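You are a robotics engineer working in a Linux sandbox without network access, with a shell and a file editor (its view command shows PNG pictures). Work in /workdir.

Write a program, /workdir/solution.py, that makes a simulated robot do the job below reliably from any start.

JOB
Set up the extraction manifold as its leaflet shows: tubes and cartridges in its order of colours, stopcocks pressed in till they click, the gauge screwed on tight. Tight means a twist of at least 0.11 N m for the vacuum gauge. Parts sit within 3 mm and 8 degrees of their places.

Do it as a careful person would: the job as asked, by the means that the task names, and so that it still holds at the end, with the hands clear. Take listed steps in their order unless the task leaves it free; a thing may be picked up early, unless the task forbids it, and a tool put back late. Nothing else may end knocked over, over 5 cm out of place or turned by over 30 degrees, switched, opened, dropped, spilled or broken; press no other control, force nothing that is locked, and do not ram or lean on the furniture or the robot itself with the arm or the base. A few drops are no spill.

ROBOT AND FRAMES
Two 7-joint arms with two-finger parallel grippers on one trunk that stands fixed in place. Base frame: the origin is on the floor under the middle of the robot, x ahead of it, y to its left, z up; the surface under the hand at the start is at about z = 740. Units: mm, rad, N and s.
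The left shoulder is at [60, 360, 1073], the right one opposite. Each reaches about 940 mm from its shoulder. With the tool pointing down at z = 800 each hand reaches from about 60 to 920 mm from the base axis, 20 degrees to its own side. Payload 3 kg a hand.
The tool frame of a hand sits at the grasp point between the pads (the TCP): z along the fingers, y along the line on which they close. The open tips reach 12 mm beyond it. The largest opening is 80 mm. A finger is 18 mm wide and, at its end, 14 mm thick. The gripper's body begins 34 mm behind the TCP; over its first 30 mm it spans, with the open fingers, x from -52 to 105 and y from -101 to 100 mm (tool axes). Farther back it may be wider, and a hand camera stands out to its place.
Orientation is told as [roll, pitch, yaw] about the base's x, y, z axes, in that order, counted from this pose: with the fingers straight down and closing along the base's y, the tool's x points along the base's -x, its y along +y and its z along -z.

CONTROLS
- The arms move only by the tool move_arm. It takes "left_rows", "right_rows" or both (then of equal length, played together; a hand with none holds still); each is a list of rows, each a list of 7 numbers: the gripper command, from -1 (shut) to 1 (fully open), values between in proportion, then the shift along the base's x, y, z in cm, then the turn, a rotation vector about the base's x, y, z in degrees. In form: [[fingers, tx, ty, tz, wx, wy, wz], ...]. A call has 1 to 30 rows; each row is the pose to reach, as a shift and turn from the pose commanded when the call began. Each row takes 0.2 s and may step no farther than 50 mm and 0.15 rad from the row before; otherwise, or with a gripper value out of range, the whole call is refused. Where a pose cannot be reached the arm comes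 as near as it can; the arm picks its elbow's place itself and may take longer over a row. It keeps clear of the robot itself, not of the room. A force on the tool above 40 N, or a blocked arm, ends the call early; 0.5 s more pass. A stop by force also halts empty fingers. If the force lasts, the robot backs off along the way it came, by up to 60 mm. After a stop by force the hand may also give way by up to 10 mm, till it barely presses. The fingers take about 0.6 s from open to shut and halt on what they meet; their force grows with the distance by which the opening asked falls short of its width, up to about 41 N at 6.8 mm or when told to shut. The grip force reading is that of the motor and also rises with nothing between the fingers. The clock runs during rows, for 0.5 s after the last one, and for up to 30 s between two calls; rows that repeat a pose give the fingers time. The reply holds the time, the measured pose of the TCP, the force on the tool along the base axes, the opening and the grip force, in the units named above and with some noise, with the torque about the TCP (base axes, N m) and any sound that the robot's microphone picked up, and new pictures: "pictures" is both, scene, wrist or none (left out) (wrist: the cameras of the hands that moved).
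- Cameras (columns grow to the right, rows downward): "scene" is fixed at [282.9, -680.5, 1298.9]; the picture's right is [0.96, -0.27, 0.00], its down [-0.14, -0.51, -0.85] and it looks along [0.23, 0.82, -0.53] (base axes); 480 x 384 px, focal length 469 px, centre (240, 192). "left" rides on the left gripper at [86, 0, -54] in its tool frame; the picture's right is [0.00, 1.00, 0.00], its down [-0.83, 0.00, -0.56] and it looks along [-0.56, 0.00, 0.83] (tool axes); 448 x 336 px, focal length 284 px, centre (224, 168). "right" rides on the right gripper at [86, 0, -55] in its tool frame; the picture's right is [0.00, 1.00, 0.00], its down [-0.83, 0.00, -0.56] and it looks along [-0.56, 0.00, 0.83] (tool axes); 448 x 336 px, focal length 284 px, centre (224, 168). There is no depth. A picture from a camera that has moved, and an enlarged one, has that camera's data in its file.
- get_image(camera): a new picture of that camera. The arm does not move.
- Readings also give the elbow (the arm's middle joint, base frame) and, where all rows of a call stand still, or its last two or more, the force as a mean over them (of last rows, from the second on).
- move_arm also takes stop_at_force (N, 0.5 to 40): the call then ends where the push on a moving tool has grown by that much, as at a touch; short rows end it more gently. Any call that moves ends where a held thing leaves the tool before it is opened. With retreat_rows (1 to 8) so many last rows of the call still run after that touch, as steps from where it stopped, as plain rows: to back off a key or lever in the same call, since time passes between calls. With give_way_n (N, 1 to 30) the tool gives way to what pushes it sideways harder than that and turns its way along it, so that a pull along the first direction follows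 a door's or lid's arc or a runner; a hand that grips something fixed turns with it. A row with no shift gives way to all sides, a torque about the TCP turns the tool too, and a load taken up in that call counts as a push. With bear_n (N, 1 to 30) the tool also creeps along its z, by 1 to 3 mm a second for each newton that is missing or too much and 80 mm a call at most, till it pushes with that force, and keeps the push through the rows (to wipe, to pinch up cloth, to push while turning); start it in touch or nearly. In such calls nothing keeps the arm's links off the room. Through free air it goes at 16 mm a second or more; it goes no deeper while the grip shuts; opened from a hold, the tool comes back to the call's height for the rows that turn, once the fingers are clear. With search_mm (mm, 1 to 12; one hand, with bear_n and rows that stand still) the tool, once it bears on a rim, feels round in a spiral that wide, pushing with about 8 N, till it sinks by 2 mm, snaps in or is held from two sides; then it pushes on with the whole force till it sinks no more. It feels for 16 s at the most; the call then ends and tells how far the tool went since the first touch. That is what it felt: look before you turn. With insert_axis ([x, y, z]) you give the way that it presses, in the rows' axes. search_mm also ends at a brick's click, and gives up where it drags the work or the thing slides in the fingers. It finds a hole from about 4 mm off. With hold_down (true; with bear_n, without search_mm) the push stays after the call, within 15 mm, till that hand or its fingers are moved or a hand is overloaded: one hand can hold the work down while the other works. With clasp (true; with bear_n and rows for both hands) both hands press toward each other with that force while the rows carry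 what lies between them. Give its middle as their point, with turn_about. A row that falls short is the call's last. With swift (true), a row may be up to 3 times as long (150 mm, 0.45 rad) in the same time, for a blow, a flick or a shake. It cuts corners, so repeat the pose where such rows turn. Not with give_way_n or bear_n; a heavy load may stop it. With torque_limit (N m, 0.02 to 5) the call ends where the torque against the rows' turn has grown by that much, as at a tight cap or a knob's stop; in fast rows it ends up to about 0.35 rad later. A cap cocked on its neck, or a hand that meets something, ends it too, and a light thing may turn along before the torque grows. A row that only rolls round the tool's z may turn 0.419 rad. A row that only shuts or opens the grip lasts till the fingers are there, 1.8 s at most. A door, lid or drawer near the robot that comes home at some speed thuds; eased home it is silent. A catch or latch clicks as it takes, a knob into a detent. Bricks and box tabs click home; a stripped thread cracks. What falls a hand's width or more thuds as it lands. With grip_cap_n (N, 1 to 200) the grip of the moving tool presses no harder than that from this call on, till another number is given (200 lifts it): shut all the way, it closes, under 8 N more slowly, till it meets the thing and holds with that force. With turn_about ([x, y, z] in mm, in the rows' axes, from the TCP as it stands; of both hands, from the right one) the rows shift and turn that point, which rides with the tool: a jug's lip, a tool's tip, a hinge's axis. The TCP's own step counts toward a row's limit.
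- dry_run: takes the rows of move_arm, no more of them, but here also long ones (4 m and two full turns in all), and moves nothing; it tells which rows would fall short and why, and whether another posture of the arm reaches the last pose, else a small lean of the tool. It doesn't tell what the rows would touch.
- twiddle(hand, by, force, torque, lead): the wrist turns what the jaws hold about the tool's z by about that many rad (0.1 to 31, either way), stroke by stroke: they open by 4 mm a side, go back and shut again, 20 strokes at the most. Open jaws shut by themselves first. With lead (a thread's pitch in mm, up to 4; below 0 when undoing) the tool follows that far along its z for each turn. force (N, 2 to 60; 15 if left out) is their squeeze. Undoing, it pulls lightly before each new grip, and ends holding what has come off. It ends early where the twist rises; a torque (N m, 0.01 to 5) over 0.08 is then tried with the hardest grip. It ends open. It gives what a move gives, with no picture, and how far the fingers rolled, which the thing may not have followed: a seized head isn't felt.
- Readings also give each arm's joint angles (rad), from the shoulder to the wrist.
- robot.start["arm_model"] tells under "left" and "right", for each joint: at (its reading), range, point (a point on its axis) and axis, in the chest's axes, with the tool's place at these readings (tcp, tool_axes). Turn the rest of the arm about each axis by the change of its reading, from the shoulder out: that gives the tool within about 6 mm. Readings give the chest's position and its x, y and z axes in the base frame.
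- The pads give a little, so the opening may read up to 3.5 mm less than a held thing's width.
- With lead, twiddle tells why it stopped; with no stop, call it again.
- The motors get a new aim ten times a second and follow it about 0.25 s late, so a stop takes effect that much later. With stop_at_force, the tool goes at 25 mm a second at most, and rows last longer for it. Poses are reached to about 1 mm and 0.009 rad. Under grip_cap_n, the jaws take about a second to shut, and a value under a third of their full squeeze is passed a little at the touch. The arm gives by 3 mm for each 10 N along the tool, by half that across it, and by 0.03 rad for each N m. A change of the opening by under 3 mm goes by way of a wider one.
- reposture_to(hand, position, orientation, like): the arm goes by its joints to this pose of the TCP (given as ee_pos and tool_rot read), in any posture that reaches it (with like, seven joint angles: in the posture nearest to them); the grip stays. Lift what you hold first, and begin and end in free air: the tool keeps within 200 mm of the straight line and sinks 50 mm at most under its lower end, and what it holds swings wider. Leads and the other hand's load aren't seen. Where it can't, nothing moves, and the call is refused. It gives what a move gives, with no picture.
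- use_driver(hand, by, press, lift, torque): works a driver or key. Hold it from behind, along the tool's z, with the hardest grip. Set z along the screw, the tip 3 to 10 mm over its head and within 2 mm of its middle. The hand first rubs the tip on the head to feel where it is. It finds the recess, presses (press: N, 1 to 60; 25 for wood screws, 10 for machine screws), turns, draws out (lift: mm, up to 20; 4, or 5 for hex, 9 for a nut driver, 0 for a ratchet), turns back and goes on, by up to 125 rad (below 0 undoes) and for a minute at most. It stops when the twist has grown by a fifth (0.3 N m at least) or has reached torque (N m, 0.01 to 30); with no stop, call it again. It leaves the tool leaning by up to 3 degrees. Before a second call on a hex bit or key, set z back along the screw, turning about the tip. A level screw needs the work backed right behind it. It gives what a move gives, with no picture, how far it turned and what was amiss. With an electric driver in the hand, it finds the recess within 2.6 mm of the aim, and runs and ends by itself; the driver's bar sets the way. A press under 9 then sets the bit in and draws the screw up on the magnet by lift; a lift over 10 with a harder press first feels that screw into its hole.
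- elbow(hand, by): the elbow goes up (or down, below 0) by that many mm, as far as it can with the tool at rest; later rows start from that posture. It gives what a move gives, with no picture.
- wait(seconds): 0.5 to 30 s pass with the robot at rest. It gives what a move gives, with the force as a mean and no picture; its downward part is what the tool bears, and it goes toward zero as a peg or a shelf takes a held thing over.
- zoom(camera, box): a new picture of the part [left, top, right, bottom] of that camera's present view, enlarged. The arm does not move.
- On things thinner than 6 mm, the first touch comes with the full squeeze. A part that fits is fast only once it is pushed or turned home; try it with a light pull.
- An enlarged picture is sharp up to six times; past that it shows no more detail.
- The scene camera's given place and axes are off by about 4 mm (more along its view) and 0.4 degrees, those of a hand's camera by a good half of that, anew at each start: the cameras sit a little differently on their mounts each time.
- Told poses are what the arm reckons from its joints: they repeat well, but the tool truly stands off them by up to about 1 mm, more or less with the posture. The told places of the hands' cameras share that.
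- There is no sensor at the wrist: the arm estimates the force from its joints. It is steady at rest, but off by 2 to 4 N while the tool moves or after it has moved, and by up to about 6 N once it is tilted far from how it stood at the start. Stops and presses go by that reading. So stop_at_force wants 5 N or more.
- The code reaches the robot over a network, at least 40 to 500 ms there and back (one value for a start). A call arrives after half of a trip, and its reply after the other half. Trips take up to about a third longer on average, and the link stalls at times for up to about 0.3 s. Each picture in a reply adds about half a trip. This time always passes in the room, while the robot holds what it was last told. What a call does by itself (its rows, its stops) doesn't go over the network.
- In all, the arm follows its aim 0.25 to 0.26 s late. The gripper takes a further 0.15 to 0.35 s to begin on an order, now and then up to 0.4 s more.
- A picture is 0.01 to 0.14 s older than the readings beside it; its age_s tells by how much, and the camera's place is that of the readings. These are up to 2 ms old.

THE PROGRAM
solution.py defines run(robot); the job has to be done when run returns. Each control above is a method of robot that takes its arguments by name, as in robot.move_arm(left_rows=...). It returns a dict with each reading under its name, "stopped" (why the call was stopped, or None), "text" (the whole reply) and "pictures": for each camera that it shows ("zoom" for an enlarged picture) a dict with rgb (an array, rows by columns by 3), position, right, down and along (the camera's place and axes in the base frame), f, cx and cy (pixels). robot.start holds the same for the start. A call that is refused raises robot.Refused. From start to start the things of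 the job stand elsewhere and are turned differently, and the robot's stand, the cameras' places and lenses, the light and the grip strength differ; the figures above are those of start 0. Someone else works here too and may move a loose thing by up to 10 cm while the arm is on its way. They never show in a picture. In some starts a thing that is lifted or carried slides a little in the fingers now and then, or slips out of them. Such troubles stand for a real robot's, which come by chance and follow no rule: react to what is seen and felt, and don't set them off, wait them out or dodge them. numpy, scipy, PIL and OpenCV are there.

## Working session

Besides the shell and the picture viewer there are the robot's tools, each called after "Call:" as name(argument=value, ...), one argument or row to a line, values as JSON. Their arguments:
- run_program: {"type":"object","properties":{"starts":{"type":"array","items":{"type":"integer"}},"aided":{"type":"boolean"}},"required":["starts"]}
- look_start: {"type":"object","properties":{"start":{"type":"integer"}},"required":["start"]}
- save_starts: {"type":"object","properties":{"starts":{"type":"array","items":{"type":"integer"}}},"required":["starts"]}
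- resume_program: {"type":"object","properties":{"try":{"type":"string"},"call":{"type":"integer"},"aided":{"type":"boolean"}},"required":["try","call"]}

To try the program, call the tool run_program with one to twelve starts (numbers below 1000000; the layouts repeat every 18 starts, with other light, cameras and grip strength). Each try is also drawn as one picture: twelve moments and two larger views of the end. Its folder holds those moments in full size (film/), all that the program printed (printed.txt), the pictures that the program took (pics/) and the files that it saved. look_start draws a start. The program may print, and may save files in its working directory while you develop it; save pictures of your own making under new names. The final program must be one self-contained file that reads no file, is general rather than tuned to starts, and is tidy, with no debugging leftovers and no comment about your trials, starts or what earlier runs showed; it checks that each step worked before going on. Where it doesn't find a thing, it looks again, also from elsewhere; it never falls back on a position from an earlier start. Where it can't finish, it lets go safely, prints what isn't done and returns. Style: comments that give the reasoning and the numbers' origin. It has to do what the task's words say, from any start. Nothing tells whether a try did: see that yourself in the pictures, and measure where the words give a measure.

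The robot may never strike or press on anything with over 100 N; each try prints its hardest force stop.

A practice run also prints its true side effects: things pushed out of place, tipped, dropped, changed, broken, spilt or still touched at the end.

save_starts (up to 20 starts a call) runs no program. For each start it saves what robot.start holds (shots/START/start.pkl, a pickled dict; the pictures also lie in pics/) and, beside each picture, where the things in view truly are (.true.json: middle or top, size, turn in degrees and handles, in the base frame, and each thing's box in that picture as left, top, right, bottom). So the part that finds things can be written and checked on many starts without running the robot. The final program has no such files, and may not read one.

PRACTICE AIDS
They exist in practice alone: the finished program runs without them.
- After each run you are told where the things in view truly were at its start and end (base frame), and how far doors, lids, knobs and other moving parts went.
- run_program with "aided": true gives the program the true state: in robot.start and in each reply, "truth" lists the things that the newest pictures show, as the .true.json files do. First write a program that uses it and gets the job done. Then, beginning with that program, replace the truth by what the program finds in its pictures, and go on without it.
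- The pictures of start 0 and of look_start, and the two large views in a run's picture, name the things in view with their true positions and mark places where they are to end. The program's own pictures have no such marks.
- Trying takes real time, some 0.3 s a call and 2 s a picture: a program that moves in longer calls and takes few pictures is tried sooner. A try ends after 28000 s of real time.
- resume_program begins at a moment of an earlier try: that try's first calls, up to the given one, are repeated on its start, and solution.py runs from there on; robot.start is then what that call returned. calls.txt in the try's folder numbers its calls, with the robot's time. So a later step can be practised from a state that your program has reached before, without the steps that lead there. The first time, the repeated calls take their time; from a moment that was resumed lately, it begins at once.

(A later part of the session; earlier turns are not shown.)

```bash
cd /workdir && cat src/a_geometry.py src/b_fitting.py
```

```text
import itertools

import cv2
import numpy as np
from scipy.ndimage import maximum_filter1d
from scipy.spatial.transform import Rotation

# --------------------------------------------------------------------------------------------------
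# Geometry. A pose is a 4 x 4 matrix; lengths are in mm, angles in degrees unless a name says rad.
# --------------------------------------------------------------------------------------------------

X, Y, Z = np.eye(3)
DOWN = np.diag([-1.0, 1.0, -1.0])       # the tool's axes when roll, pitch and yaw read zero


def unit(v):
    v = np.asarray(v, float)
    return v / np.maximum(np.linalg.norm(v, axis=-1, keepdims=True), 1e-12)


def about(axis, degrees):
    return Rotation.from_rotvec(unit(axis) * np.radians(degrees)).as_matrix()


def rotvec(R):
    return Rotation.from_matrix(R).as_rotvec()


def pose(p=(0, 0, 0), R=None):
    T = np.eye(4)
    T[:3, 3] = p
    if R is not None:
        T[:3, :3] = R
    return T


def inverse(T):
    return pose(-T[:3, :3].T @ T[:3, 3], T[:3, :3].T)


def carry(T, points):
    return np.asarray(points, float) @ T[:3, :3].T + T[:3, 3]


def shifted(T, shift):
    return pose(T[:3, 3] + shift, T[:3, :3])


def axes(z, x):
    """Right-handed axes with this z, and with x as near to the given one as can be."""
    z = unit(z)
    y = unit(np.cross(z, x))
    return np.column_stack([np.cross(y, z), y, z])


def heading(v):
    return np.degrees(np.arctan2(v[1], v[0]))


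def angle(a, b):
    return np.degrees(np.arccos(np.clip(unit(a) @ unit(b), -1, 1)))


def wrapped(degrees, period=360):
    return (degrees + period / 2) % period - period / 2


class Solid:
    """A box, or (if round) a cylinder along its own z."""

    def __init__(self, T, half, round_=False):
        self.T, self.half, self.round = T, np.asarray(half, float), round_

    def at(self, T):
        return Solid(T @ self.T, self.half, self.round)

    def distance(self, points):
        """Signed distance of the points from the surface."""
        q = np.abs((points - self.T[:3, 3]) @ self.T[:3, :3])
        if self.round:
            d = np.stack([np.hypot(q[..., 0], q[..., 1]) - self.half[0], q[..., 2] - self.half[2]], -1)
        else:
            d = q - self.half
        return np.sqrt((np.maximum(d, 0) ** 2).sum(-1)) + np.minimum(d.max(-1), 0)

    def grown(self, margin):
        return Solid(self.T, np.maximum(self.half + margin, 0.01), self.round)

    def span(self, starts, ways):
        """At which multiples of their ways lines enter and leave the solid; a miss leaves first."""
        o, d = (starts - self.T[:3, 3]) @ self.T[:3, :3], ways @ self.T[:3, :3]
        d = np.where(np.abs(d) < 1e-6, 1e-6, d)
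        a, b = (-self.half - o) / d, (self.half - o) / d
        enter, leave = np.minimum(a, b).max(-1), np.maximum(a, b).min(-1)
        if self.round:
            dd, od, oo = ((u[..., :2] * v[..., :2]).sum(-1) for u, v in ((d, d), (o, d), (o, o)))
            root = np.sqrt(np.maximum(od ** 2 - dd * (oo - self.half[0] ** 2), 0))
            enter, leave = np.maximum(enter, (-od - root) / dd), np.minimum(leave, (-od + root) / dd)
        return enter, leave

    def hides(self, eye, points):
        enter, leave = self.span(eye, points - eye)
        return (enter < leave) & (enter < 1) & (leave > 0)

    def skin(self, step):
        """Points on the surface, at most `step` apart."""
        ticks = [np.linspace(-h, h, int(np.ceil(2 * h / step)) + 1) for h in self.half]
        if self.round:
            r = self.half[0]
            t = np.linspace(0, 2 * np.pi, max(8, int(np.ceil(2 * np.pi * r / step))), endpoint=False)
            points = [(r * np.cos(a), r * np.sin(a), z) for a in t for z in ticks[2]]
            points += [(0, 0, -self.half[2]), (0, 0, self.half[2])]
        else:
            points = np.array(list(itertools.product(*ticks)))
            points = points[(np.abs(points) > self.half - 1e-6).any(1)]
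        return carry(self.T, points)


def box(x, y, z):
    """The box that spans these three ranges."""
    spans = np.array([x, y, z], float)
    return Solid(pose(spans.mean(1)), np.abs(spans[:, 1] - spans[:, 0]) / 2)


def rod(start, end, radius):
    start, end = np.asarray(start, float), np.asarray(end, float)
    way = unit(end - start)
    R = axes(way, X if abs(way[0]) < 0.9 else Y)
    return Solid(pose((start + end) / 2, R), (radius, radius, np.linalg.norm(end - start) / 2), True)


def riding(poses, points):
    """The same points carried by each of the poses: poses by points by 3."""
    return points @ poses[:, :3, :3].transpose(0, 2, 1) + poses[:, None, :3, 3]


class Relief:
    """How high the solids stand over each square mm of the table.

    The hand comes down on things from straight above, so whatever is over the relief is also free
    all the way up.
    """
    CORNER, SIZE = np.array([0, -1000]), np.array([1200, 2000])

    def __init__(self, solids, floor):
        self.heights = np.full(self.SIZE, floor, np.float32)
        for solid in solids:
            corners = carry(solid.T, solid.half * list(itertools.product((-1, 1), repeat=3)))
            (x0, y0), (x1, y1) = self.cells(corners.min(0)), self.cells(corners.max(0)) + 1
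            grid = np.moveaxis(np.mgrid[x0:x1, y0:y1, :1], 0, -1)[:, :, 0] + (*self.CORNER + 0.5, 0)
            enter, leave = solid.span(grid, Z)
            patch = self.heights[x0:x1, y0:y1]
            np.maximum(patch, np.where(enter < leave, leave, floor), out=patch)

    def cells(self, points):
        return np.clip((points[..., :2] - self.CORNER).astype(int), 0, self.SIZE - 1)

    def under(self, points):
        cells = self.cells(points)
        return self.heights[cells[..., 0], cells[..., 1]]

    def rise(self, poses, points):
        """How far each pose would have to rise for the points that ride on it to be clear."""
        poses = np.reshape(poses, (-1, 4, 4))
        lots = (riding(poses[k:k + 200], points) for k in range(0, len(poses), 200))
        return np.concatenate([np.zeros(0)] + [(self.under(lot) - lot[..., 2]).max(1) for lot in lots])

# --------------------------------------------------------------------------------------------------
# Pictures, and fitting a shape's outline to them
# --------------------------------------------------------------------------------------------------

# What changes across an edge, as weights on (brightness, red against green, yellow against blue)
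# for the inner side against the outer one. ANY takes a change of whatever kind.
BRIGHT, DARK, ANY = (1, 0, 0), (-1, 0, 0), (0, 0, 0)


def sample(image, pixels):
    """The image at these (column, row) places; pixel centres lie at halves."""
    if not pixels.size:
        return np.zeros(pixels.shape[:-1] + image.shape[2:], image.dtype)
    where = np.ascontiguousarray(np.clip(pixels, -9, 1e4).reshape(-1, pixels.shape[-2], 2) - 0.5, np.float32)
    values = cv2.remap(image, where, None, cv2.INTER_LINEAR, borderMode=cv2.BORDER_REPLICATE)
    return values.reshape(pixels.shape[:-1] + image.shape[2:])


def tones(rgb):
    """Brightness and two colour differences of white-balanced pixels (white is 1).

    The differences are divided by the brightness, so that shade does not change them; the 0.15
    keeps the grain of dark pixels from counting as colour.
    """
    r, g, b = np.moveaxis(rgb, -1, 0)
    light = (r + g + b) / 3
    return np.stack([light, (r - g) / (light + 0.15), ((r + g) / 2 - b) / (light + 0.15)], -1)


def contrast(fall, change):
    """How strongly these falls of the tones show the expected change."""
    fall = fall * np.float32((1.0, 0.8, 0.8))           # the colour differences are the grainier
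    return np.where(change.any(-1), (fall * np.float32(change)).sum(-1), np.sqrt((fall * fall).sum(-1)))


class View:
    """A picture with its camera's pose (axes: right, down, along), less what the fingers cover."""

    def __init__(self, picture, camera, white, covers=()):
        self.rgb, self.camera, self.eye = picture['rgb'], camera, camera[:3, 3]
        self.f, self.centre = picture['f'], np.array([picture['cx'], picture['cy']])
        self.tones = tones(cv2.GaussianBlur(self.rgb.astype(np.float32), (0, 0), 0.8) / np.float32(white))
        self.clear = np.zeros(self.rgb.shape[:2], np.uint8)
        self.clear[4:-4, 4:-4] = 1
        for solid in covers:
            corners = np.clip(self.pixels(solid.skin(1000)), -2e4, 2e4).astype(np.int32)
            cv2.fillConvexPoly(self.clear, cv2.convexHull(corners), 0)

    def depth(self, points):
        return (points - self.eye) @ self.camera[:3, 2]

    def pixels(self, points):
        q = (np.asarray(points, float) - self.eye) @ self.camera[:3, :3]
        return self.centre + self.f * q[..., :2] / np.maximum(q[..., 2:], 1e-3)

    def point(self, pixels, height):
        """Where the pixels' lines of sight come down to that height."""
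        sight = (np.asarray(pixels) - self.centre) / self.f @ self.camera[:3, :2].T + self.camera[:3, 2]
        return self.eye + sight * (height - self.eye[2]) / np.minimum(sight[..., 2:], -1e-3)

    def shows(self, points, screens=()):
        """Which points are in the picture, and hidden neither by the fingers nor by the screens."""
        points = np.asarray(points, float)
        seen = sample(self.clear, self.pixels(points)) > 0
        for solid in screens:
            if seen.any():
                seen[seen] = ~solid.hides(self.eye, points[seen])
        return seen

    def at(self, points):
        return sample(self.tones, self.pixels(points))

    def across(self, points, tangents, inward):
        """The directions in the picture along edges, and across them from the inside out."""
        start = self.pixels(points)
        along = unit(self.pixels(points + 0.1 * tangents) - start)
        normal = along[:, ::-1] * (1, -1)
        side = (normal * (self.pixels(points + 0.1 * inward) - start)).sum(1, keepdims=True)
        return along, np.where(side > 0, -normal, normal)


class Shape:
    """A thing's solids, and those of its edges that show well in a picture."""

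    def __init__(self):
        self.solids, self.marks, self.boxes, self.barrels = [], [], [], []

    def line(self, start, end, inward, change, face=(0, 0, 0), step=2.0):
        """A straight edge; if it lies on a face, that face's normal tells from where it is seen."""
        start, end = np.asarray(start, float), np.asarray(end, float)
        n = max(3, int(np.linalg.norm(end - start) / step))
        for t in (np.arange(n) + 0.5) / n:
            self.marks.append([start + t * (end - start), unit(end - start), inward, change, face])

    def polygon(self, corners, change, face=Z, step=2.0):
        """The sides of a convex patch on a face."""
        corners = np.asarray(corners, float)
        for start, end in zip(corners, np.roll(corners, -1, 0)):
            inward = unit(np.cross(face, end - start))
            self.line(start, end, inward * np.sign(inward @ (corners.mean(0) - start)), change, face, step)

    def circle(self, centre, radius, change, count=24):
        """A circle on a face that looks along z."""
        for t in np.arange(count) * 2 * np.pi / count:
            out = np.array([np.cos(t), np.sin(t), 0])
            self.marks.append([centre + radius * out, np.cross(Z, out), -out, change, Z])

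    def band(self, z, radius, inward, change, count=32):
        """The border of a band of colour round a barrel; `inward` is +1 if the band lies above it."""
        for t in np.arange(count) * 2 * np.pi / count:
            out = np.array([np.cos(t), np.sin(t), 0])
            self.marks.append([z * Z + radius * out, np.cross(Z, out), inward * Z, change, out])

    def block(self, solid, change, bevel=0.0, step=2.0):
        self.solids.append(solid)
        self.boxes.append((solid, change, bevel, step))

    def barrel(self, low, high, radius, change, ends=(True, True), step=1.5):
        """A cylinder along z; `ends` tells whether its low and its high rim belong to its outline."""
        self.solids.append(rod(low * Z, high * Z, radius))
        self.barrels.append((low, high, radius, change, ends, step))

    def outline(self, eye):
        """Points, tangents, inward directions and changes of the edges that are seen from the eye."""
        parts = []

        def add(points, tangents, inward, change):
            parts.append(np.stack(np.broadcast_arrays(points, tangents, inward, np.array(change, float)), 1))

        if self.marks:
            marks = np.array(self.marks, float)
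            facing = (unit(eye - marks[:, 0]) * marks[:, 4]).sum(1)
            parts.append(marks[(facing > 0.25) | ~marks[:, 4].any(1), :4])
        for solid, change, bevel, step in self.boxes:
            R, half, e = solid.T[:3, :3], solid.half, carry(inverse(solid.T), eye)
            for k, s, t in itertools.product(range(3), (-1, 1), (-1, 1)):
                i, j = (k + 1) % 3, (k + 2) % 3
                if (s * e[i] > half[i]) != (t * e[j] > half[j]):        # one face shows, one does not
                    along, corner = np.eye(3)[k], np.zeros(3)
                    corner[i], corner[j] = s * (half[i] - bevel), t * (half[j] - bevel)
                    out = unit(np.cross(along, e - corner))
                    out *= np.sign(out @ corner)
                    reach = half[k] - bevel - 0.5
                    ticks = np.linspace(-reach, reach, max(3, int(2 * reach / step)))[:, None]
                    add(carry(solid.T, corner + bevel * out + ticks * along), R @ along, -R @ out, change)
        for low, high, radius, change, ends, step in self.barrels:
            off = np.hypot(eye[0], eye[1])
            if off > 1.2 * radius:
                ticks = np.linspace(low + 0.7, high - 0.7, max(3, int((high - low) / step)))[:, None]
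                for side in (-1, 1):
                    t = np.arctan2(eye[1], eye[0]) + side * np.arccos(radius / off)
                    out = np.array([np.cos(t), np.sin(t), 0])
                    add(radius * out + ticks * Z, Z, -out, change)
            t = np.linspace(0, 2 * np.pi, max(12, int(2 * np.pi * radius / step * 1.3)), endpoint=False)
            out = np.column_stack([np.cos(t), np.sin(t), 0 * t])
            for z, sign, used in ((low, -1, ends[0]), (high, 1, ends[1])):
                rim = radius * out + z * Z
                sight = unit(eye - rim)
                wall = (sight * out).sum(1)
                keep = ((wall > 0) != (sign * sight[:, 2] > 0)) & (np.abs(wall) > 0.12) & used
                add(rim[keep], np.cross(Z, out[keep]), -out[keep] - sign * Z, change)
        edges = np.concatenate(parts)
        for solid in self.solids:
            edges = edges[~solid.grown(-0.35).hides(eye, edges[:, 0])]      # shrunk, to spare its own outline
        return edges


class Trace:
    """The steps in a picture that lie across a shape's edges, within `reach` mm of each edge point."""

    def __init__(self, shape, T, view, reach, screens=()):
        edges = shape.outline(carry(inverse(T), view.eye))
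        edges = edges[view.shows(carry(T, edges[:, 0]), screens)]
        self.view, self.local = view, edges[:, 0]
        if not len(edges):
            return
        points, R = carry(T, self.local), T[:3, :3]
        self.start, self.scale = view.pixels(points), view.depth(points) / view.f       # mm a pixel
        along, self.normal = view.across(points, edges[:, 1] @ R.T, edges[:, 2] @ R.T)
        half = int(np.clip(reach / np.median(self.scale), 3, 70)) + 2
        steps = np.arange(-half, half + 1.0)
        ray = self.start[:, None] + steps[:, None] * self.normal[:, None]
        profile = sum(sample(view.tones, ray + k * along[:, None]) for k in (-2, -1, 0, 1, 2)) / 5
        strength = contrast(profile[:, :-2] - profile[:, 2:], edges[:, None, 3])
        before, here, after = strength[:, :-2], strength[:, 1:-1], strength[:, 2:]
        bend = np.minimum(before - 2 * here + after, -1e-6)
        self.offset = (steps[2:-2] + np.clip((before - after) / (2 * bend), -0.5, 0.5)) * self.scale[:, None]
        # A step of a twentieth of white counts half: grain stays well below it.
        self.weight = np.where((here >= before) & (here > after) & (here > 0),
                               here ** 2 / (here ** 2 + 0.05 ** 2), 0)

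    def moved(self, points):
        """How far these places of the edge points lie from where they were traced, across the edge."""
        return ((self.view.pixels(points) - self.start) * self.normal).sum(-1) * self.scale

    def pull(self, moved, width):
        """For each point, how far off the likeliest step is, and how much it counts."""
        gap = self.offset - moved[:, None]
        width = np.maximum(width, 0.7 * self.scale)[:, None]
        w = self.weight * np.exp(-0.5 * (gap / width) ** 2)
        total = w.sum(1)
        return (w * gap).sum(1) / (total + 1e-9), total / (total + 0.3), w.max(1)


def nudged(T, step, pivot):
    """The pose shifted by step[:3] and turned about the pivot by the rotation vector step[3:] (deg)."""
    R = Rotation.from_rotvec(np.radians(step[3:])).as_matrix()
    return pose(pivot + R @ (T[:3, 3] - pivot) + step[:3], R @ T[:3, :3])


def fit(shape, guess, views, reach, spread, basis=np.eye(3), screens=(), pivot=(0, 0, 0), rounds=3):
    """The pose near the guess at which the shape's edges lie on steps in the pictures.

    `spread` tells how far the guess may be off along and about the columns of `basis`, turning about
    the shape's point `pivot`. Each edge point is drawn to the steps near it, and "near" shrinks from
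    `reach` to a fifth of a mm. Returns the pose and the share of edge points that found a step.
    """
    frame_ = np.kron(np.eye(2), basis) * np.asarray(spread, float)
    pivot = carry(guess, pivot)
    T, state, share = guess, np.zeros(6), 0.0
    for round_ in range(rounds):
        near = max(reach / 2.5 ** round_, 0.6)
        traces = [t for t in (Trace(shape, T, v, near, screens) for v in views) if len(t.local)]
        if sum(len(t.local) for t in traces) < 8:
            return T, 0.0
        for width in np.geomspace(near / 2, max(near / 8, 0.2), 7):
            probes = [nudged(guess, frame_ @ (state + 1e-3 * e), pivot) for e in np.eye(6)]
            normal, drive, found = np.eye(6), -state, []
            for trace in traces:
                moved = trace.moved(carry(T, trace.local))
                slope = np.array([trace.moved(carry(P, trace.local)) - moved for P in probes]).T / 1e-3
                gap, weight, best = trace.pull(moved, width)
                # Neighbouring points share their errors, so each counts as if it were 0.5 mm off.
                weight = weight / (0.5 ** 2 + trace.scale ** 2)
                normal, drive = normal + (slope.T * weight) @ slope, drive + slope.T @ (weight * gap)
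                found.append(best)
            state = state + np.linalg.solve(normal, drive)
            T = nudged(guess, frame_ @ state, pivot)
        share = float(np.concatenate(found).mean())
    return T, share


def search(shape, guesses, views, span, step, count=1):
    """The best few of the guesses, each shifted over a level grid, as (score, pose).

    The score, up to 1, tells how many of the shape's edge points have the right change of tone
    between one step inside and one step outside of them.
    """
    ticks = [np.arange(-(s // step), s // step + 1) * step for s in np.broadcast_to(span, 2)]
    shifts = np.stack(np.meshgrid(*ticks, [0]), -1).reshape(-1, 3)

    def scores(T, places, most):
        total, seen = np.zeros(len(places)), np.full(len(places), 1e-9)
        for view in views:
            edges = shape.outline(carry(inverse(T), view.eye))
            edges = edges[np.linspace(0, len(edges) - 1, most).astype(int)]
            points = carry(T, edges[:, 0])
            normal = view.across(points, edges[:, 1] @ T[:3, :3].T, edges[:, 2] @ T[:3, :3].T)[1]
            normal *= np.maximum(0.8 * step * view.f / view.depth(points), 1.2)[:, None]
            pixels = view.pixels(places[:, None] + points)
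            fall = contrast(sample(view.tones, pixels - normal) - sample(view.tones, pixels + normal), edges[:, 3])
            clear = sample(view.clear, pixels)
            total += (clear * fall / (np.abs(fall) + 0.1)).mean(1)
            seen += clear.mean(1)
        return total / np.maximum(seen, 0.8)

    found = []
    for T in guesses:
        # A first pass with few edge points leaves only the promising places for the full count.
        places = shifts[np.argsort(-scores(T, shifts, 40))[:150]] if len(shifts) > 300 else shifts
        score = scores(T, places, 160)
        found += [(score[k], shifted(T, places[k])) for k in np.argsort(-score)[:count]]
    return sorted(found, key=lambda hit: -hit[0])[:count]
```

```bash
cd /workdir && cat src/c_things.py src/d_arm.py
```

```text
# --------------------------------------------------------------------------------------------------
# The kit's parts, as measured in enlarged pictures. Each stands upright on its own origin; the long
# ones lie along y, with the tank's front toward -x and its valve toward -y.
# --------------------------------------------------------------------------------------------------

TABLE = 740.0                           # as told
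TRAY_DEPTH, RIM_HEIGHT = 6.0, 3.0       # the tray's floor over the table, and its rim over the floor
TANK_TOP = 133.0
PLACES = (69.0, 29.0, -29.0, -69.0)     # y of the carrier's holes and the lid's ports, left to right
RACK_PLACES = [np.array([60.0, -261.0 + y, 0.0]) for y in (63, 21, -21, -63)]       # tubes on the tray
COLOURS = {'red': (0, 1, 0), 'yellow': (0, 0, 1), 'green': (0, -1, 0), 'blue': (0, 0, -1)}     # as changes


def rectangle(x, y, z):
    return [(x[0], y[0], z), (x[1], y[0], z), (x[1], y[1], z), (x[0], y[1], z)]


def make_tray():
    """The tray with its three racks; the origin is on its floor where the tank stands."""
    shape = Shape()
    x, y = (-205, 115), (-358, 342)
    shape.polygon(rectangle(x, y, RIM_HEIGHT / 2), DARK, step=12)
    shape.solids.append(box(x, y, (-TRAY_DEPTH, 0)))
    for k, inward in ((0, 5), (1, -5)):
        shape.solids.append(box((x[k], x[k] + inward), y, (0, RIM_HEIGHT)))
        shape.solids.append(box(x, (y[k], y[k] + inward), (0, RIM_HEIGHT)))
    for middle, half_x, half_y, top in ((60, 16, 79, 26), (-35, 16, 79, 30), (-125, 10, 73, 11)):
        shape.block(box((middle - half_x, middle + half_x), (-261 - half_y, -261 + half_y), (0, top)), BRIGHT, 1, 6)
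    for place in RACK_PLACES:
        shape.circle(np.array([-35, place[1], 30]), 8.7, DARK, 10)
    return shape


def make_tank():
    shape = Shape()
    glass = (0.3, -1, 0)                # a little lighter and greener than what lies behind it
    shape.boxes.append((box((-44, 44), (-98, 98), (2.5, TANK_TOP)), glass, 1.5, 3))
    for x, y in itertools.product((-30, 30), (-80, 80)):
        shape.circle(np.array([x, y, 2.5]), 8, DARK, 16)
    shape.block(box((-11, 11), (-156, -130), (48, 71.5)), COLOURS['yellow'], 1.5)
    return shape


# Glass hides nothing, so the tank's bulk is kept apart from its shape: body, valve, pipe and spout.
TANK_BULK = [box((-44, 44), (-98, 98), (0, TANK_TOP)), box((-11, 11), (-156, -130), (48, 71.5)),
             rod((0, -143, 70), (0, -143, 82), 5), rod((0, -130, 60), (0, -98, 60), 6),
             rod((0, -143, 60), (38, -143, 60), 5)]


# The finished manifold adds the lid, and over it the row of stopcocks and cartridges.
MANIFOLD_BULK = [*TANK_BULK, box((-44, 44), (-98, 98), (0, 146)), box((-17, 11), (-80, 80), (0, 238))]


def make_lid():
    shape = Shape()
    shape.block(box((-44, 44), (-98, 98), (5, 17.5)), BRIGHT, 1, 4)
    shape.solids += [box((-37, 37), (-91, 91), (0, 5)), box((-21, 21), (-7, 7), (17.5, 43))]
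    for y in PLACES:
        shape.circle(np.array([0, y, 16.8]), 2.6, DARK, 10)
    return shape


def make_carrier():
    shape = Shape()
    shape.block(box((-20, 20), (-88, 88), (50, 56)), BRIGHT, 1, 4)
    shape.block(box((-34, 34), (-88, 88), (0, 3.4)), BRIGHT, 0.5, 4)
    shape.solids += [box((-7, 7), (-7, 7), (3.4, 112))]
    for y in PLACES:
        shape.circle(np.array([0, y, 56]), 8.9, DARK, 20)
    return shape


def make_gauge():
    shape = Shape()
    shape.solids += [rod(11 * Z, 32 * Z, 20), rod(0 * Z, 11 * Z, 9)]
    shape.circle(32 * Z, 17.5, BRIGHT, 48)
    return shape


def make_tube(colour):
    shape = Shape()
    shape.barrel(54, 96, 8.1, COLOURS[colour])
    shape.solids.append(rod(0 * Z, 100 * Z, 8))
    return shape


def make_stopcock():
    """The origin is at the shoulder over the tip, and the handle points along x."""
    shape = Shape()
    shape.barrel(0, 25, 7, COLOURS['yellow'], step=1)
    shape.barrel(-8.6, 0, 2.2, COLOURS['yellow'], (True, False), 1)
    shape.block(box((5, 16.8), (-2.3, 2.3), (3.1, 9.9)), (-0.3, -1, -0.3), 0.5, 0.6)
    return shape


def make_cartridge(colour):
    """The origin is at the shoulder over the tip."""
    shape = Shape()
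    shape.barrel(19.5, 61.2, 7.85, COLOURS[colour], (False, False))
    shape.band(19.5, 7.85, 1, COLOURS[colour])
    shape.band(61.2, 7.85, -1, COLOURS[colour])
    shape.barrel(0, 19.5, 7.8, ANY, (True, False))
    shape.barrel(65.5, 67.5, 10.5, ANY)
    shape.barrel(-8.3, 0, 2.2, ANY, (True, False), 1)
    shape.solids.append(rod(61.2 * Z, 65.5 * Z, 7.8))
    return shape


def on_board(u, v):
    """A point of the leaflet, u to the right of its middle and v up its 30 degree slope."""
    u, v = np.broadcast_arrays(u, v)
    return np.stack([0.5 * v, -u, 3 + 0.866 * v], -1)


# Where the leaflet's third picture draws the tubes, from the left to the valve, and a bare patch of its paper.
DRAWN_TUBES = [on_board(u + np.tile((-1, 0, 1), 3), v + np.repeat((-3, 0, 3), 3))
               for u, v in ((23.5, 240), (35, 238), (52, 234), (63.5, 231))]
BARE_PAPER = on_board(np.linspace(10, 80, 8), 184)


def make_leaflet():
    """The origin is on the table under the middle of the board's foot. It is known by its dark prints."""
    shape, face = Shape(), np.array([-0.866, 0, 0.5])
    tank = np.array([(-192, 200), (-192, 236), (-180, 248), (-125, 235), (-125, 199), (-137, 187.5)])
    for corners in (tank, tank + (100.5, 0), tank + (201, 0), [(-195, 277), (124, 277), (124, 296), (-195, 296)],
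                    [(8, 15), (147, 15), (147, 77), (8, 77)],
                    [(-138, 27), (-138, 58), (-128, 66), (-78, 57), (-78, 27), (-88, 17)]):
        shape.polygon(on_board(*np.transpose(corners)), DARK, face, 8)
    shape.solids.append(Solid(pose(on_board(0, 151) - 4 * face, axes(on_board(0, 1) - 3 * Z, face)), (3, 212, 153)))
    shape.solids.append(box((20, 160), (-150, 150), (0, 30)))       # its foot plate
    return shape


TRAY, TANK, LID, CARRIER, GAUGE, STOPCOCK, LEAFLET = (
    make_tray(), make_tank(), make_lid(), make_carrier(), make_gauge(), make_stopcock(), make_leaflet())
TUBES = {colour: make_tube(colour) for colour in COLOURS}
CARTRIDGES = {colour: make_cartridge(colour) for colour in COLOURS}


# How each colour leans on the two colour differences of `tones`.
HUES = {'red': unit((1, 0.5)), 'yellow': unit((0.3, 1)), 'green': unit((-1, 0.15)), 'blue': unit((-0.3, -1)),
        'teal': unit((-1, -0.55))}


def hue(tone, name):
    """How strongly these tones have that colour; nothing if they are over 25 degrees off it."""
    along = tone[..., 1:] @ HUES[name]
    return np.where(along > 0.9 * np.linalg.norm(tone[..., 1:], axis=-1), along, 0)


def colour_order(patches):
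    """The colours that four patches of tones show, or None unless each of the four is there once.

    Labels measure 0.3 to 0.9 and greys under 0.1.
    """
    amounts = np.array([[hue(patch, name).mean() for name in COLOURS] for patch in patches])
    names = [list(COLOURS)[k] for k in amounts.argmax(1)]
    return names if len(set(names)) == 4 and amounts.max(1).min() > 0.1 else None


def spots(view, kind, height, screens):
    """Places at about this height that have the colour of a cartridge's label or of a stopcock."""
    tone = view.tones.copy()
    scale = np.linalg.norm(view.point(view.centre, height) - view.eye) / view.f         # mm a pixel
    if kind == 'stopcock':
        # Its teal handle is small and its beige body pale, so both are taken against their surroundings.
        small = cv2.resize(np.clip(128 + 255 * tone, 0, 255).astype(np.uint8), None, fx=scale / 4, fy=scale / 4)
        tone -= (cv2.resize(cv2.medianBlur(small, 17), tone.shape[1::-1]) - np.float32(128)) / 255
        beige = hue(tone, 'yellow')
        amount, least = 2 * hue(tone, 'teal') + np.where(beige < 0.3, beige, 0), 0.06
    else:
        amount, least = hue(tone, kind), 0.2
    amount = cv2.GaussianBlur((amount * view.clear).astype(np.float32), (0, 0), 5 / scale)
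    peaks = (amount > least) & (amount >= cv2.dilate(amount, np.ones((int(22 / scale) | 1,) * 2)))
    pixels = np.argwhere(peaks)[np.argsort(-amount[peaks]), ::-1] + 0.5
    points = view.point(pixels, height)
    return points[view.shows(points, screens)]


def lying_poses(thing, place):
    """The ways in which a slender part may lie on level ground at this place.

    A stopcock rolls till its handle touches, 16 degrees under the level, on either side; a
    cartridge's flange lifts its top by 2.3 degrees.
    """
    rolls, slope, height = {'stopcock': ((74, -74), 0, 7), 'cartridge': ((0,), 2.3, 9.2), 'tube': ((0,), 0, 8)}[thing.kind]
    for yaw, roll in itertools.product(range(0, 360, 10), rolls):
        R = about(Z, yaw) @ about(Y, 90 - slope) @ about(Z, roll)
        yield pose(place + height * Z - R @ thing.core, R)


# --------------------------------------------------------------------------------------------------
# An arm: its hand's bulk, its reach, its moves and its camera
# --------------------------------------------------------------------------------------------------

# The hand camera in the tool frame, as told; its axes are right, down and along.
MOUNT = pose((86, 0, -54.5), axes((-0.5625, 0, 0.8268), Y))
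POSTURE = np.array([0.3, 0.0, 0.0, 2.0, 0.0, 1.2, 0.0])        # elbow up, all joints far from their ends


def fingers(gap):
    """Pad, slanted shank and root of both fingers, in the tool frame."""
    solids = []
    for side in (-1, 1):
        for x, inner, outer, z in ((9, 0, 15, (-5.5, 12.2)), (10, 7, 21, (-15, -5.5)), (10.5, 10, 26.5, (-34, -15))):
            solids.append(box((-x, x), (side * (gap / 2 + inner), side * (gap / 2 + outer)), z))
    return solids


def finger_skin(gap):
    """Points on both fingers. The shank slants out from 16 to 26.5 mm and is set back behind the pad."""
    points = []
    for z in (12.2, 9, 6, 3, 0, -3, -5.5, -6, -9, -12, -15, -19, -23, -28, -34):
        half, inner, outer = (9, 0, 15) if z >= -5.5 else (10.5, 7, np.interp(-z, (5.5, 23), (16, 26.5)))
        grid = np.stack(np.meshgrid(np.linspace(-half, half, 7), np.linspace(inner, outer, 6) + gap / 2, z), -1)
        points += [grid.reshape(-1, 3)] if z > 12 else [grid[[0, -1]].reshape(-1, 3), grid[:, [0, -1]].reshape(-1, 3)]
    points = np.concatenate(points)
    return np.concatenate([points, points * (1, -1, 1)])


def finger_edges(gap):
    """Those edges of the dark finger ends that the hand's own camera sees."""
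    shape = Shape()
    for side in (-1, 1):
        y = side * (gap / 2 + np.array([2.0, 2.5, 7.5, 8.4, 9.0, 9.72]))
        shape.line((8.75, y[5], -5), (8.75, y[5], 7), -side * Y, DARK, step=0.6)
        shape.line((7.3, y[1], 11.09), (7.3, y[4], 11.09), -Z, DARK, step=0.5)
        shape.line((-8.75, y[0], -5.4), (-8.75, y[2], -5.4), Z, DARK, step=0.5)
        shape.line((-7.5, y[3], -5.4), (7.5, y[3], -5.4), -side * Y, DARK, step=1)
    return shape


# The rest of the hand, measured in pictures that one hand took of the other: its body, the box at its
# side, the camera and its stalk, then the flange, the guiding grip and the wrist.
HAND = np.concatenate([solid.skin(step) for solid, step in (
    (box((-19, 19), (-102, 102), (-60, -34)), 9), (box((-32, 32), (-104, 104), (-112, -60)), 13),
    (box((-53, -30), (-18, 18), (-82, -44)), 9), (Solid(pose((95.5, 0, -66.5), MOUNT[:3, :3]), (12.5, 14, 12.5)), 9),
    (rod((30, 0, -95), (85, 0, -72), 8), 10), (rod((0, 0, -110), (0, 0, -170), 46), 18),
    (rod((0, 0, -135), (-66, 66, -135), 26), 18), (rod((0, 0, -170), (0, 0, -280), 62), 22))])


class Trouble(Exception):
    """A step did not go as planned."""


class Arm:
    def __init__(self, robot, name):
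        self.robot, self.name, self.side = robot, name, 1 if name == 'left' else -1
        model = robot.start['arm_model'][name]
        chest = pose(robot.start['chest position'], np.transpose(robot.start['chest axes']))
        self.model_joints, self.limits = np.array(model['at']), np.array(model['range'])
        self.pivots, self.hinges = carry(chest, model['point']), np.array(model['axis']) @ chest[:3, :3].T
        self.model_tool = chest @ pose(model['tcp'], np.transpose(model['tool_axes']))
        self.length = self.stretch(POSTURE + np.outer(np.linspace(-2, 0, 41), np.eye(7)[3])).max()
        self.mount, self.white = MOUNT, np.full(3, 210.0)
        self.lens = robot.start['pictures'][name]
        self.opening = 80.0
        self.load, self.grip = None, None       # what the hand holds, and that thing's pose in the tool frame
        self.source = None                      # the tool's pose when it took that thing
        self.snapped = False                    # whether a snap has been heard since
        self.note(robot.start)

    def note(self, reply):
        """Takes in the robot's reply."""
        self.reply = reply
        turn = Rotation.from_euler('xyz', reply[self.name + '_tool_rot']).as_matrix()
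        self.tool = pose(reply[self.name + '_ee_pos'], turn @ DOWN)
        self.joints = np.array(reply[self.name + '_joint angles'])
        self.gap = reply[self.name + '_finger_gap']
        if self.load:
            self.snapped |= any(line.startswith('heard') and 'snap' in line for line in reply['text'].splitlines())
            self.load.T = self.tool @ self.grip
            if self.gap < 3:            # the thinnest hold, on the tank's wall, reads 6
                thing, self.load = self.load, None
                thing.lose()
                raise Trouble(f'the {thing.name} slipped out of the fingers')

    def kinematics(self, joints):
        """Tool poses, Jacobians and the joints' places for rows of joint angles."""
        T = np.tile(np.eye(4), (len(joints), 1, 1))
        hinges, pivots = [], []
        for k in range(7):
            hinges.append(T[:, :3, :3] @ self.hinges[k])
            pivots.append(T[:, :3, :3] @ self.pivots[k] + T[:, :3, 3])
            step = np.tile(np.eye(4), (len(joints), 1, 1))
            step[:, :3, :3] = Rotation.from_rotvec(
                np.outer(joints[:, k] - self.model_joints[k], self.hinges[k])).as_matrix()
            step[:, :3, 3] = self.pivots[k] - step[:, :3, :3] @ self.pivots[k]
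            T = T @ step
        T = T @ self.model_tool
        hinges, pivots = np.stack(hinges, 2), np.stack(pivots, 2)
        return T, np.concatenate([np.cross(hinges, T[:, :3, 3:] - pivots, axis=1), 300 * hinges], 1), pivots

    def stretch(self, joints):
        """How far the wrist is from the shoulder."""
        pivots = self.kinematics(joints)[2]
        return np.linalg.norm(pivots[:, :, 5] - pivots[:, :, 1], axis=1)

    def solve(self, goals, seed=POSTURE):
        """Joint angles for these tool poses, and how far each set stays from the joints' ends (rad).

        Damped least squares, with a radian counted as 300 mm. The last joint turns freely and is
        brought into its range at the end. The stretched arm is an end too, 150 mm short of it
        counting as a radian. Where a pose is out of reach the margin is negative.
        """
        goals = np.asarray(goals)
        joints = np.broadcast_to(seed, (len(goals), 7)).copy()
        low, high = self.limits[:6].T
        for k in range(40):
            T, J, _ = self.kinematics(joints)
            turn = Rotation.from_matrix(goals[:, :3, :3] @ T[:, :3, :3].transpose(0, 2, 1)).as_rotvec()
            miss = np.concatenate([goals[:, :3, 3] - T[:, :3, 3], 300 * turn], 1)
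            ease = np.zeros_like(joints)
            if k < 30:
                ease[:, :6] = (np.maximum(low + 0.5 - joints[:, :6], 0) - np.maximum(joints[:, :6] - high + 0.5, 0)) / 2
                ease[:, 2] -= 0.1 * joints[:, 2]
            rest = miss - np.einsum('nij,nj->ni', J, ease)
            push = np.linalg.solve(J @ J.transpose(0, 2, 1) + 20.0 ** 2 * np.eye(6), rest[..., None])
            step = ease + (J.transpose(0, 2, 1) @ push)[..., 0]
            joints += step / np.maximum(np.abs(step[:, :6]).max(1, keepdims=True) / 0.3, 1)
            joints[:, :6] = np.clip(joints[:, :6], low, high)
        middle = self.limits[6].mean()
        joints[:, 6] = middle + wrapped(joints[:, 6] - middle, 2 * np.pi)
        margin = np.minimum(joints - self.limits[:, 0], self.limits[:, 1] - joints).min(1)
        margin = np.minimum(margin, (self.length - self.stretch(joints)) / 150)
        return joints, np.where(np.linalg.norm(miss, axis=1) < 1, margin, -1.0)

    def forearm(self, joints):
        """Points along the underside of the forearm, which is 65 mm in radius, for rows of joint angles."""
        pivots = self.kinematics(joints)[2]
        shares = np.linspace(0, 1, 8)[:, None, None]
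        middle = pivots[:, None, None, :, 5] * (1 - shares) + pivots[:, None, None, :, 3] * shares
        return (middle + 65 * unit([-Z, X - Z, -X - Z, Y - Z, -Y - Z, X, Y, -X, -Y])).reshape(len(joints), -1, 3)

    def rows(self, poses):
        """Rows to these poses, counted from where the tool stands."""
        return [[self.opening / 40 - 1, *(T[:3, 3] - self.tool[:3, 3]) / 10,
                 *np.degrees(rotvec(T[:3, :3] @ self.tool[:3, :3].T))] for T in poses]

    def move(self, *goals, step=45.0, opening=None, hold=0, **options):
        """Straight moves through the goals. Returns why the arm was stopped, or None."""
        if opening is not None:
            self.opening = float(min(opening, 80))
        poses, last = [], self.tool
        for goal in goals:
            shift, turn = goal[:3, 3] - last[:3, 3], rotvec(goal[:3, :3] @ last[:3, :3].T)
            count = int(max(np.linalg.norm(shift) / step, np.linalg.norm(turn) / 0.135)) + 1
            poses += [nudged(last, np.r_[shift, np.degrees(turn)] * k / count, last[:3, 3])
                      for k in range(1, count + 1)]
            last = goal
        poses += [last] * hold
        # 23 rows turn by less than half a turn, which keeps the rotation vectors unambiguous.
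        for k in range(0, len(poses), 23):
            self.note(self.robot.move_arm(**{self.name + '_rows': self.rows(poses[k:k + 23])}, **options))
            if self.reply['stopped']:
                return self.reply['stopped']
        return None

    def swing(self, goal, joints):
        """Goes by the joints, in free air."""
        turn = Rotation.from_matrix(goal[:3, :3] @ DOWN).as_euler('xyz')
        self.note(self.robot.reposture_to(hand=self.name, position=goal[:3, 3].tolist(), orientation=turn.tolist(),
                                          like=joints.tolist()))

    def off(self, goal):
        """How far the tool is from a pose, in mm; a degree counts as 2 mm."""
        turn = np.degrees(np.linalg.norm(rotvec(goal[:3, :3] @ self.tool[:3, :3].T)))
        return max(np.linalg.norm(goal[:3, 3] - self.tool[:3, 3]), 2 * turn)

    def calibrate(self, pictures):
        """Finds how the camera truly sits on its mount from where it shows the open fingers."""
        views = [View(picture, MOUNT, np.full(3, np.percentile(picture['rgb'], 95))) for picture in pictures]
        T, _ = fit(finger_edges(self.gap), pose(), views, 7, (3, 3, 3, 0.25, 0.25, 0.25), pivot=MOUNT[:3, 3], rounds=4)
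        self.mount = inverse(T) @ MOUNT

    def view(self, picture):
        return View(picture, self.tool @ self.mount, self.white, [s.at(self.tool) for s in fingers(self.gap)])

    def picture(self):
        return self.robot.get_image(camera=self.name)['pictures'][self.name]

    def look(self, points=None):
        """A picture from this hand, enlarged to the points if there are any."""
        if points is None:
            return self.view(self.picture())
        size = np.array(self.lens['rgb'].shape[1::-1], float)
        pixels = self.view(self.lens).pixels(points)
        half = size / 2 * np.clip((np.ptp(pixels, axis=0) / size).max(), 1 / 6, 1)      # sharp up to six times
        middle = np.clip((pixels.max(0) + pixels.min(0)) / 2, half, size - half)
        zoom = self.robot.zoom(camera=self.name, box=np.r_[middle - half, middle + half].tolist())
        return self.view(zoom['pictures']['zoom'])
```

```bash
cd /workdir && cat src/e_bench.py src/f_mover.py
```

```text
# --------------------------------------------------------------------------------------------------
# What stands on the bench, and how a hand gets to it
# --------------------------------------------------------------------------------------------------

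# For the parts that may lie on their side: the barrel's radius, the stretch of it that the pads may
# hold, and where along it they should be for the part to be stood up.
BARRELS = {'stopcock': (7.0, (0, 25), (18, 23)), 'cartridge': (7.8, (0, 65), (44, 54)), 'tube': (8.0, (0, 100), (78, 92))}


class Thing:
    def __init__(self, kind, shape, colour=None):
        self.kind, self.shape, self.colour = kind, shape, colour
        self.name = f'{colour} {kind}' if colour else kind
        self.T = None                   # its pose, as long as that is known
        self.last = None                # where it was when it was lost
        self.placed = False
        self.slender = kind in BARRELS
        self.bulk = TANK_BULK if shape is TANK else shape.solids
        self.skin = np.concatenate([solid.skin(2.5 if self.slender else 8) for solid in self.bulk])
        # The point on its axis about which it is looked for and turned; for a tube, near its label.
        self.core = Z * {'stopcock': 12, 'cartridge': 36, 'tube': 66}.get(kind, 0)

    @property
    def upright(self):
        return angle(self.T[:3, 2], Z) < 25

    @property
    def middle(self):
        return carry(self.T, self.core)

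    def points(self, margin=0.0):
        """Points that enclose it with a margin."""
        return np.concatenate([carry(self.T, self.skin) + margin * way for way in (X, Y, Z, -X, -Y, -Z)])

    def solids(self):
        return [] if self.T is None else [solid.at(self.T) for solid in self.bulk]

    def lose(self):
        if self.T is not None:
            self.T, self.last, self.placed = None, self.middle, False


class Room:
    """The obstacles and the floors under them as they stand at one moment."""

    def __init__(self, solids, floors):
        self.solids, self.floors, self.reliefs = solids, floors, {}

    def relief(self, margin, over_floor=None):
        over_floor = margin if over_floor is None else over_floor
        if (margin, over_floor) not in self.reliefs:
            solids = [solid.grown(margin) for solid in self.solids] + [solid.grown(over_floor) for solid in self.floors]
            self.reliefs[margin, over_floor] = Relief(solids, TABLE + over_floor)
        return self.reliefs[margin, over_floor]


class Bench:
    def __init__(self):
        self.tray, self.leaflet = Thing('tray', TRAY), Thing('leaflet', LEAFLET)
        self.tank, self.carrier = Thing('tank', TANK), Thing('carrier', CARRIER)
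        self.lid, self.gauge = Thing('lid', LID), Thing('gauge', GAUGE)
        self.tubes = [Thing('tube', TUBES[colour], colour) for colour in COLOURS]
        self.stopcocks = [Thing('stopcock', STOPCOCK) for _ in PLACES]
        self.cartridges = [Thing('cartridge', CARTRIDGES[colour], colour) for colour in COLOURS]
        self.parts = [self.carrier, *self.tubes, self.lid, *self.stopcocks, *self.cartridges, self.gauge]
        self.order = None               # the leaflet's colours, from left to right
        self.home = None                # the pose in which the tank belongs

    def room(self, but=(), finished=False):
        """The room without some things; if `finished`, with the whole manifold standing at its home."""
        things = [thing for thing in (self.leaflet, self.tank, *self.parts) if thing not in but]
        solids = self.tray.solids()[5:] + [solid for thing in things for solid in thing.solids()]
        return Room(solids + [solid.at(self.home) for solid in MANIFOLD_BULK if finished], self.tray.solids()[:5])

    def scattered(self):
        """The small parts that are known to lie about."""
        return [part for part in self.parts if part.T is not None and not part.placed
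                and (part is self.gauge or part.slender and not part.upright)]

    def ground(self, points):
        """The height of the table or the tray under points, and how far the tray's rim is from them."""
        floor = self.tray.solids()[0]
        beyond = (np.abs(carry(inverse(floor.T), points)) - floor.half)[..., :2].max(-1)
        return TABLE + TRAY_DEPTH * (beyond < 0), np.abs(beyond + 2.5)


class Grasps:
    """Ways to take a thing: tool poses, the thing's pose in the tool once the pads have squared it up,
    the widths that the fingers must pass and that they shut on, and a cost for each way."""

    def __init__(self, tools, grips, widths, shut, costs):
        self.tools, self.grips, self.widths, self.shut, self.costs = (
            tools, grips, *np.broadcast_arrays(widths, shut, costs))

    def __len__(self):
        return len(self.tools)

    def __getitem__(self, which):
        return Grasps(self.tools[which], self.grips[which], self.widths[which], self.shut[which], self.costs[which])


def poses(places, turns):
    T = np.tile(np.eye(4), (len(turns), 1, 1))
    T[:, :3, 3], T[:, :3, :3] = places, turns
    return T


def turned(order, *degrees):
    return Rotation.from_euler(order, np.column_stack(degrees), degrees=True).as_matrix()


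def spun(T, step):
    """The pose, turned about its own z in these steps."""
    return T @ poses(0, turned('Z', np.arange(0, 360, step)))


def top_grasps(thing, point, width, yaws, leans=(0,)):
    """Grasps from above at a point of the thing. At yaw 0 the fingers close along its y."""
    yaw, lean = np.transpose(list(itertools.product(yaws, leans)))
    local = poses(point, turned('ZY', yaw, lean) @ DOWN)
    return Grasps(thing.T @ local, np.linalg.inv(local), width, width, np.abs(lean) / 10)


PAD = box((-9.5, 9.5), (-99, 99), (-6, 12.7))           # all that lies between the pads, with 0.5 mm to spare
FINGER = box((-9.5, 9.5), (-99, 99), (-34, 12.7))


def side_grasps(thing, to_stand, seed):
    """Random grasps on a lying part: fit to stand it up with, or else just to shift it with.

    A grasp is skewed about the upright, rolled about the part, and leans toward the part's top. In
    a skewed one the part swings square to the pads as they shut, unless they meet its two ends.
    """
    radius, stretch, stations = BARRELS[thing.kind]
    random, count = np.random.default_rng(seed), 1500 if to_stand else 6000

    def draw(low, high, plain=0.0):
        return random.uniform(low, high, count) * (random.random(count) >= plain)

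    if to_stand:
        skew, lean, station, aside = draw(-16, 16, 0.6), draw(-4, 48), draw(*stations), np.zeros(count)
    else:
        skew, lean, station, aside = draw(-90, 90, 0.1), draw(-48, 48, 0.2), draw(*stretch), draw(-8, 8, 0.5)
    roll, depth, flip = draw(-18, 18, 0.5), 5.5 - draw(0, 3, 0.6), 180 * random.integers(2, size=count)
    axis = thing.T[:3, 2]
    across = unit(np.cross(Z, axis))
    lying = np.column_stack([axis, across, np.cross(axis, across)])
    # The pad is 18 by 17.7 mm with its middle 3.35 mm past the TCP. Its lowest corner goes `depth` under the axis.
    height = 9 * np.abs(np.sin(np.radians(lean))) + 8.85 * np.cos(np.radians(lean)) - depth

    def tools(skews, asides):
        rolled = lying @ turned('ZX', skews, roll)
        turns = rolled @ turned('YZ', lean, flip) @ DOWN
        middle = station[:, None] * axis + asides[:, None] * rolled[..., 1] + height[:, None] * rolled[..., 2]
        return poses(thing.T[:3, 3] + middle - 3.35 * turns[..., 2], turns)

    taken, grips = tools(skew, aside), np.linalg.inv(tools(0 * skew, 0 * aside)) @ thing.T
    skin = riding(np.linalg.inv(taken) @ thing.T, thing.skin)
    enter, leave = FINGER.span(skin, -taken[:, None, 2, :3] * (1, 0, 1))
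    widths = 2 * np.where((enter < leave) & (leave > 0), np.abs(skin[..., 1]), 0).max(1)
    ticks = np.arange(stretch[0] + 0.5, stretch[1])[:, None] * Z
    held = (PAD.distance(riding(grips, ticks)) < -0.5).sum(1)           # mm of the barrel between the pads
    costs = np.abs(roll) / 10 + (5.5 - depth) / 2 + np.abs(aside) / 6 + np.maximum(13 - held, 0) / 3
    if to_stand:
        squared = riding(grips, thing.skin)
        plain = ~((PAD.distance(squared) < 0) & (np.abs(squared[..., 1]) > radius + 0.3)).any(1)
        # The more it leans, the less the hand must tilt later; with the camera over the tip, that shows well.
        costs += np.abs(skew) / 6 + np.abs(lean - 40) / 20 + 1.5 * (grips[:, 0, 2] > 0)
        return Grasps(taken, grips, widths, 2 * radius, costs)[plain & (held >= 7)]
    costs += np.abs(skew) / 25 + np.abs(lean) / 40 + np.abs(station - np.mean(stretch)) / 15
    return Grasps(taken, grips, widths, 2 * radius, costs)[held >= 7]


def fingers_free(relief, tools, gaps):
    free, gaps = np.zeros(len(tools), bool), np.ceil(gaps)
    for gap in np.unique(gaps):
        free[gaps == gap] = relief.rise(tools[gaps == gap], finger_skin(gap)) < 0
    return free


SLACKS = (5.0, 3.0, 1.5)        # mm to spare on either side of a finger; the arm misses a pose by 1 mm


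def roomy(room, grasps):
    """Those grasps for which the hand has room, with the opening that the room allows as their width."""
    grasps = grasps[room.relief(SLACKS[-1], 0.8).rise(grasps.tools, finger_skin(16)[::7]) < 0]
    grasps = grasps[room.relief(4).rise(grasps.tools, HAND) < 0]
    slacks = np.zeros(len(grasps))
    for slack in SLACKS:
        left = np.flatnonzero((slacks == 0) & (grasps.widths + 2 * slack <= 80))
        for share in (1, 0.66, 0.33, 0):            # all along the fingers' way as they shut
            gaps = share * (grasps.widths[left] + 2 * slack) + (1 - share) * grasps.shut[left]
            left = left[fingers_free(room.relief(slack, 0.8), grasps.tools[left], gaps)]
        slacks[left] = slack
    grasps, slacks = grasps[slacks > 0], slacks[slacks > 0]
    grasps = Grasps(grasps.tools, grasps.grips, grasps.widths + 2 * slacks, grasps.shut, grasps.costs + 7.5 / slacks)
    return grasps[np.argsort(grasps.costs)]


def strain(arm, tools, room):
    """A cost for each tool pose: none where the arm is at ease and on its own side, infinite where it
    cannot take the pose, or not 40 mm above it, or not with its forearm clear."""
    if not len(tools):
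        return np.zeros(0)
    joints, margin = arm.solve(tools)
    margin = np.minimum(margin, arm.solve(pose(40 * Z) @ tools, joints)[1])
    forearm = arm.forearm(joints)
    free = (room.relief(0).under(forearm) < forearm[..., 2] - 15).all(1)
    crossing = np.maximum(-arm.side * tools[:, 1, 3], 0) / 300
    # With the sixth joint near zero the fifth and the last one line up, and must spin for small moves.
    twist = 3 * np.maximum(np.abs(joints[:, 4]) - 1.6, 0) + 4 * np.maximum(0.7 - joints[:, 5], 0)
    usable = free & (margin > 0.06) & (np.abs(joints[:, 4]) < 2.2)
    return np.where(usable, 10 * np.maximum(0.4 - margin, 0) + crossing + twist, np.inf)


def route(arm, goal, relief, points):
    """Tool poses that lead up, across and down to the goal, no higher than the relief demands.

    The tool turns as it would if the joints went straight to their goal, so that none runs into
    its end. Returns None if the arm cannot follow.
    """
    end = arm.solve([goal])[0][0]
    way = goal[:3, 3] - arm.tool[:3, 3]
    count = 4 * int(max(np.linalg.norm(way) / 44, np.abs(end - arm.joints)[[0, 4, 5, 6]].sum() / 0.2) + 1)
    shares = np.linspace(0, 1, count + 1)[:, None]
    joints = arm.joints + shares * (end - arm.joints)
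    path = poses(arm.tool[:3, 3] + shares * way, arm.kinematics(joints)[0][:, :3, :3])
    if arm.off(pose(arm.tool[:3, 3], goal[:3, :3])) < 60:
        turn = rotvec(goal[:3, :3] @ arm.tool[:3, :3].T)
        path[:, :3, :3] = Rotation.from_rotvec(shares * turn).as_matrix() @ arm.tool[:3, :3]
    path[0], path[-1] = arm.tool, goal
    rise = relief.rise(path, points)
    needed = maximum_filter1d(np.where(rise > 0, path[:, 2, 3] + rise, 0), 9)        # every fourth pose is a row
    heights = np.maximum(path[:, 2, 3], needed)
    path[:, 2, 3] = np.minimum(np.maximum.accumulate(heights), np.maximum.accumulate(heights[::-1])[::-1])
    return [*path[::4], goal] if (arm.solve(path[4::4], joints[4::4])[1] > 0.01).all() else None


# --------------------------------------------------------------------------------------------------
# Getting about: one arm works at a time, and the other one waits at its own side
# --------------------------------------------------------------------------------------------------

HIGH = 1130.0           # a tool at this height is clear of everything; the leaflet reaches to 1005


class Mover:
    def __init__(self, robot, bench):
        self.bench, self.arms, self.parked = bench, (Arm(robot, 'left'), Arm(robot, 'right')), set()

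    def glide(self, arm, goal, opening=None):
        """Takes the tool to a pose, from above and with 12 mm to spare on the way. Returns whether it got there."""
        points = [HAND, finger_skin(arm.gap), finger_skin(opening or arm.gap)]
        points = np.concatenate(points + ([carry(arm.grip, arm.load.skin)] if arm.load else []))
        path = route(arm, goal, self.bench.room([arm.load]).relief(12), points)
        if path and arm.move(*path, opening=opening):
            raise Trouble(f'the {arm.name} hand was stopped on its way: {arm.reply["stopped"]}')
        return arm.off(goal) < 8

    def retire(self, arm):
        """Takes the tool to its waiting place; if the joints are wound up for that, then by a swing in free air."""
        waiting = pose((330, 560 * arm.side, HIGH), DOWN)
        if not self.glide(arm, waiting):
            arm.move(pose((*arm.tool[:2, 3], max(arm.tool[2, 3], HIGH)), arm.tool[:3, :3]))
            arm.swing(waiting, arm.solve([waiting])[0][0])

    def go(self, arm, goal, opening=None):
        if not self.glide(arm, goal, opening):
            self.retire(arm)
            if not self.glide(arm, goal, opening):
                raise Trouble(f'the {arm.name} hand cannot get where it should')

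    def park(self, arm):
        if arm not in self.parked:
            self.retire(arm)
            self.parked.add(arm)

    def travel(self, arm, goal, opening=None):
        for other in self.arms:
            if other is not arm:
                self.park(other)
        self.parked.discard(arm)
        self.go(arm, goal, opening)

    def vantage(self, point, distance, way=-Z):
        """Takes a camera to look at a point along that way, or leaning forward from it. Returns its arm."""
        room, points = self.bench.room(), np.concatenate([HAND, finger_skin(80)])
        for lean in (0, 0.25, 0.5):
            along = unit(way + lean * X)
            tools = spun(pose(point - distance * along, axes(along, Y)), 30) @ inverse(MOUNT)
            tools = tools[room.relief(20).rise(tools, points) < 0]
            costs = np.array([strain(arm, tools, room) + [arm.off(tool) / 200 for tool in tools] for arm in self.arms])
            if np.isfinite(costs).any():
                which, k = np.unravel_index(costs.argmin(), costs.shape)
                self.travel(self.arms[which], tools[k])
                return self.arms[which]
        raise Trouble('no hand can get there to look')
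```

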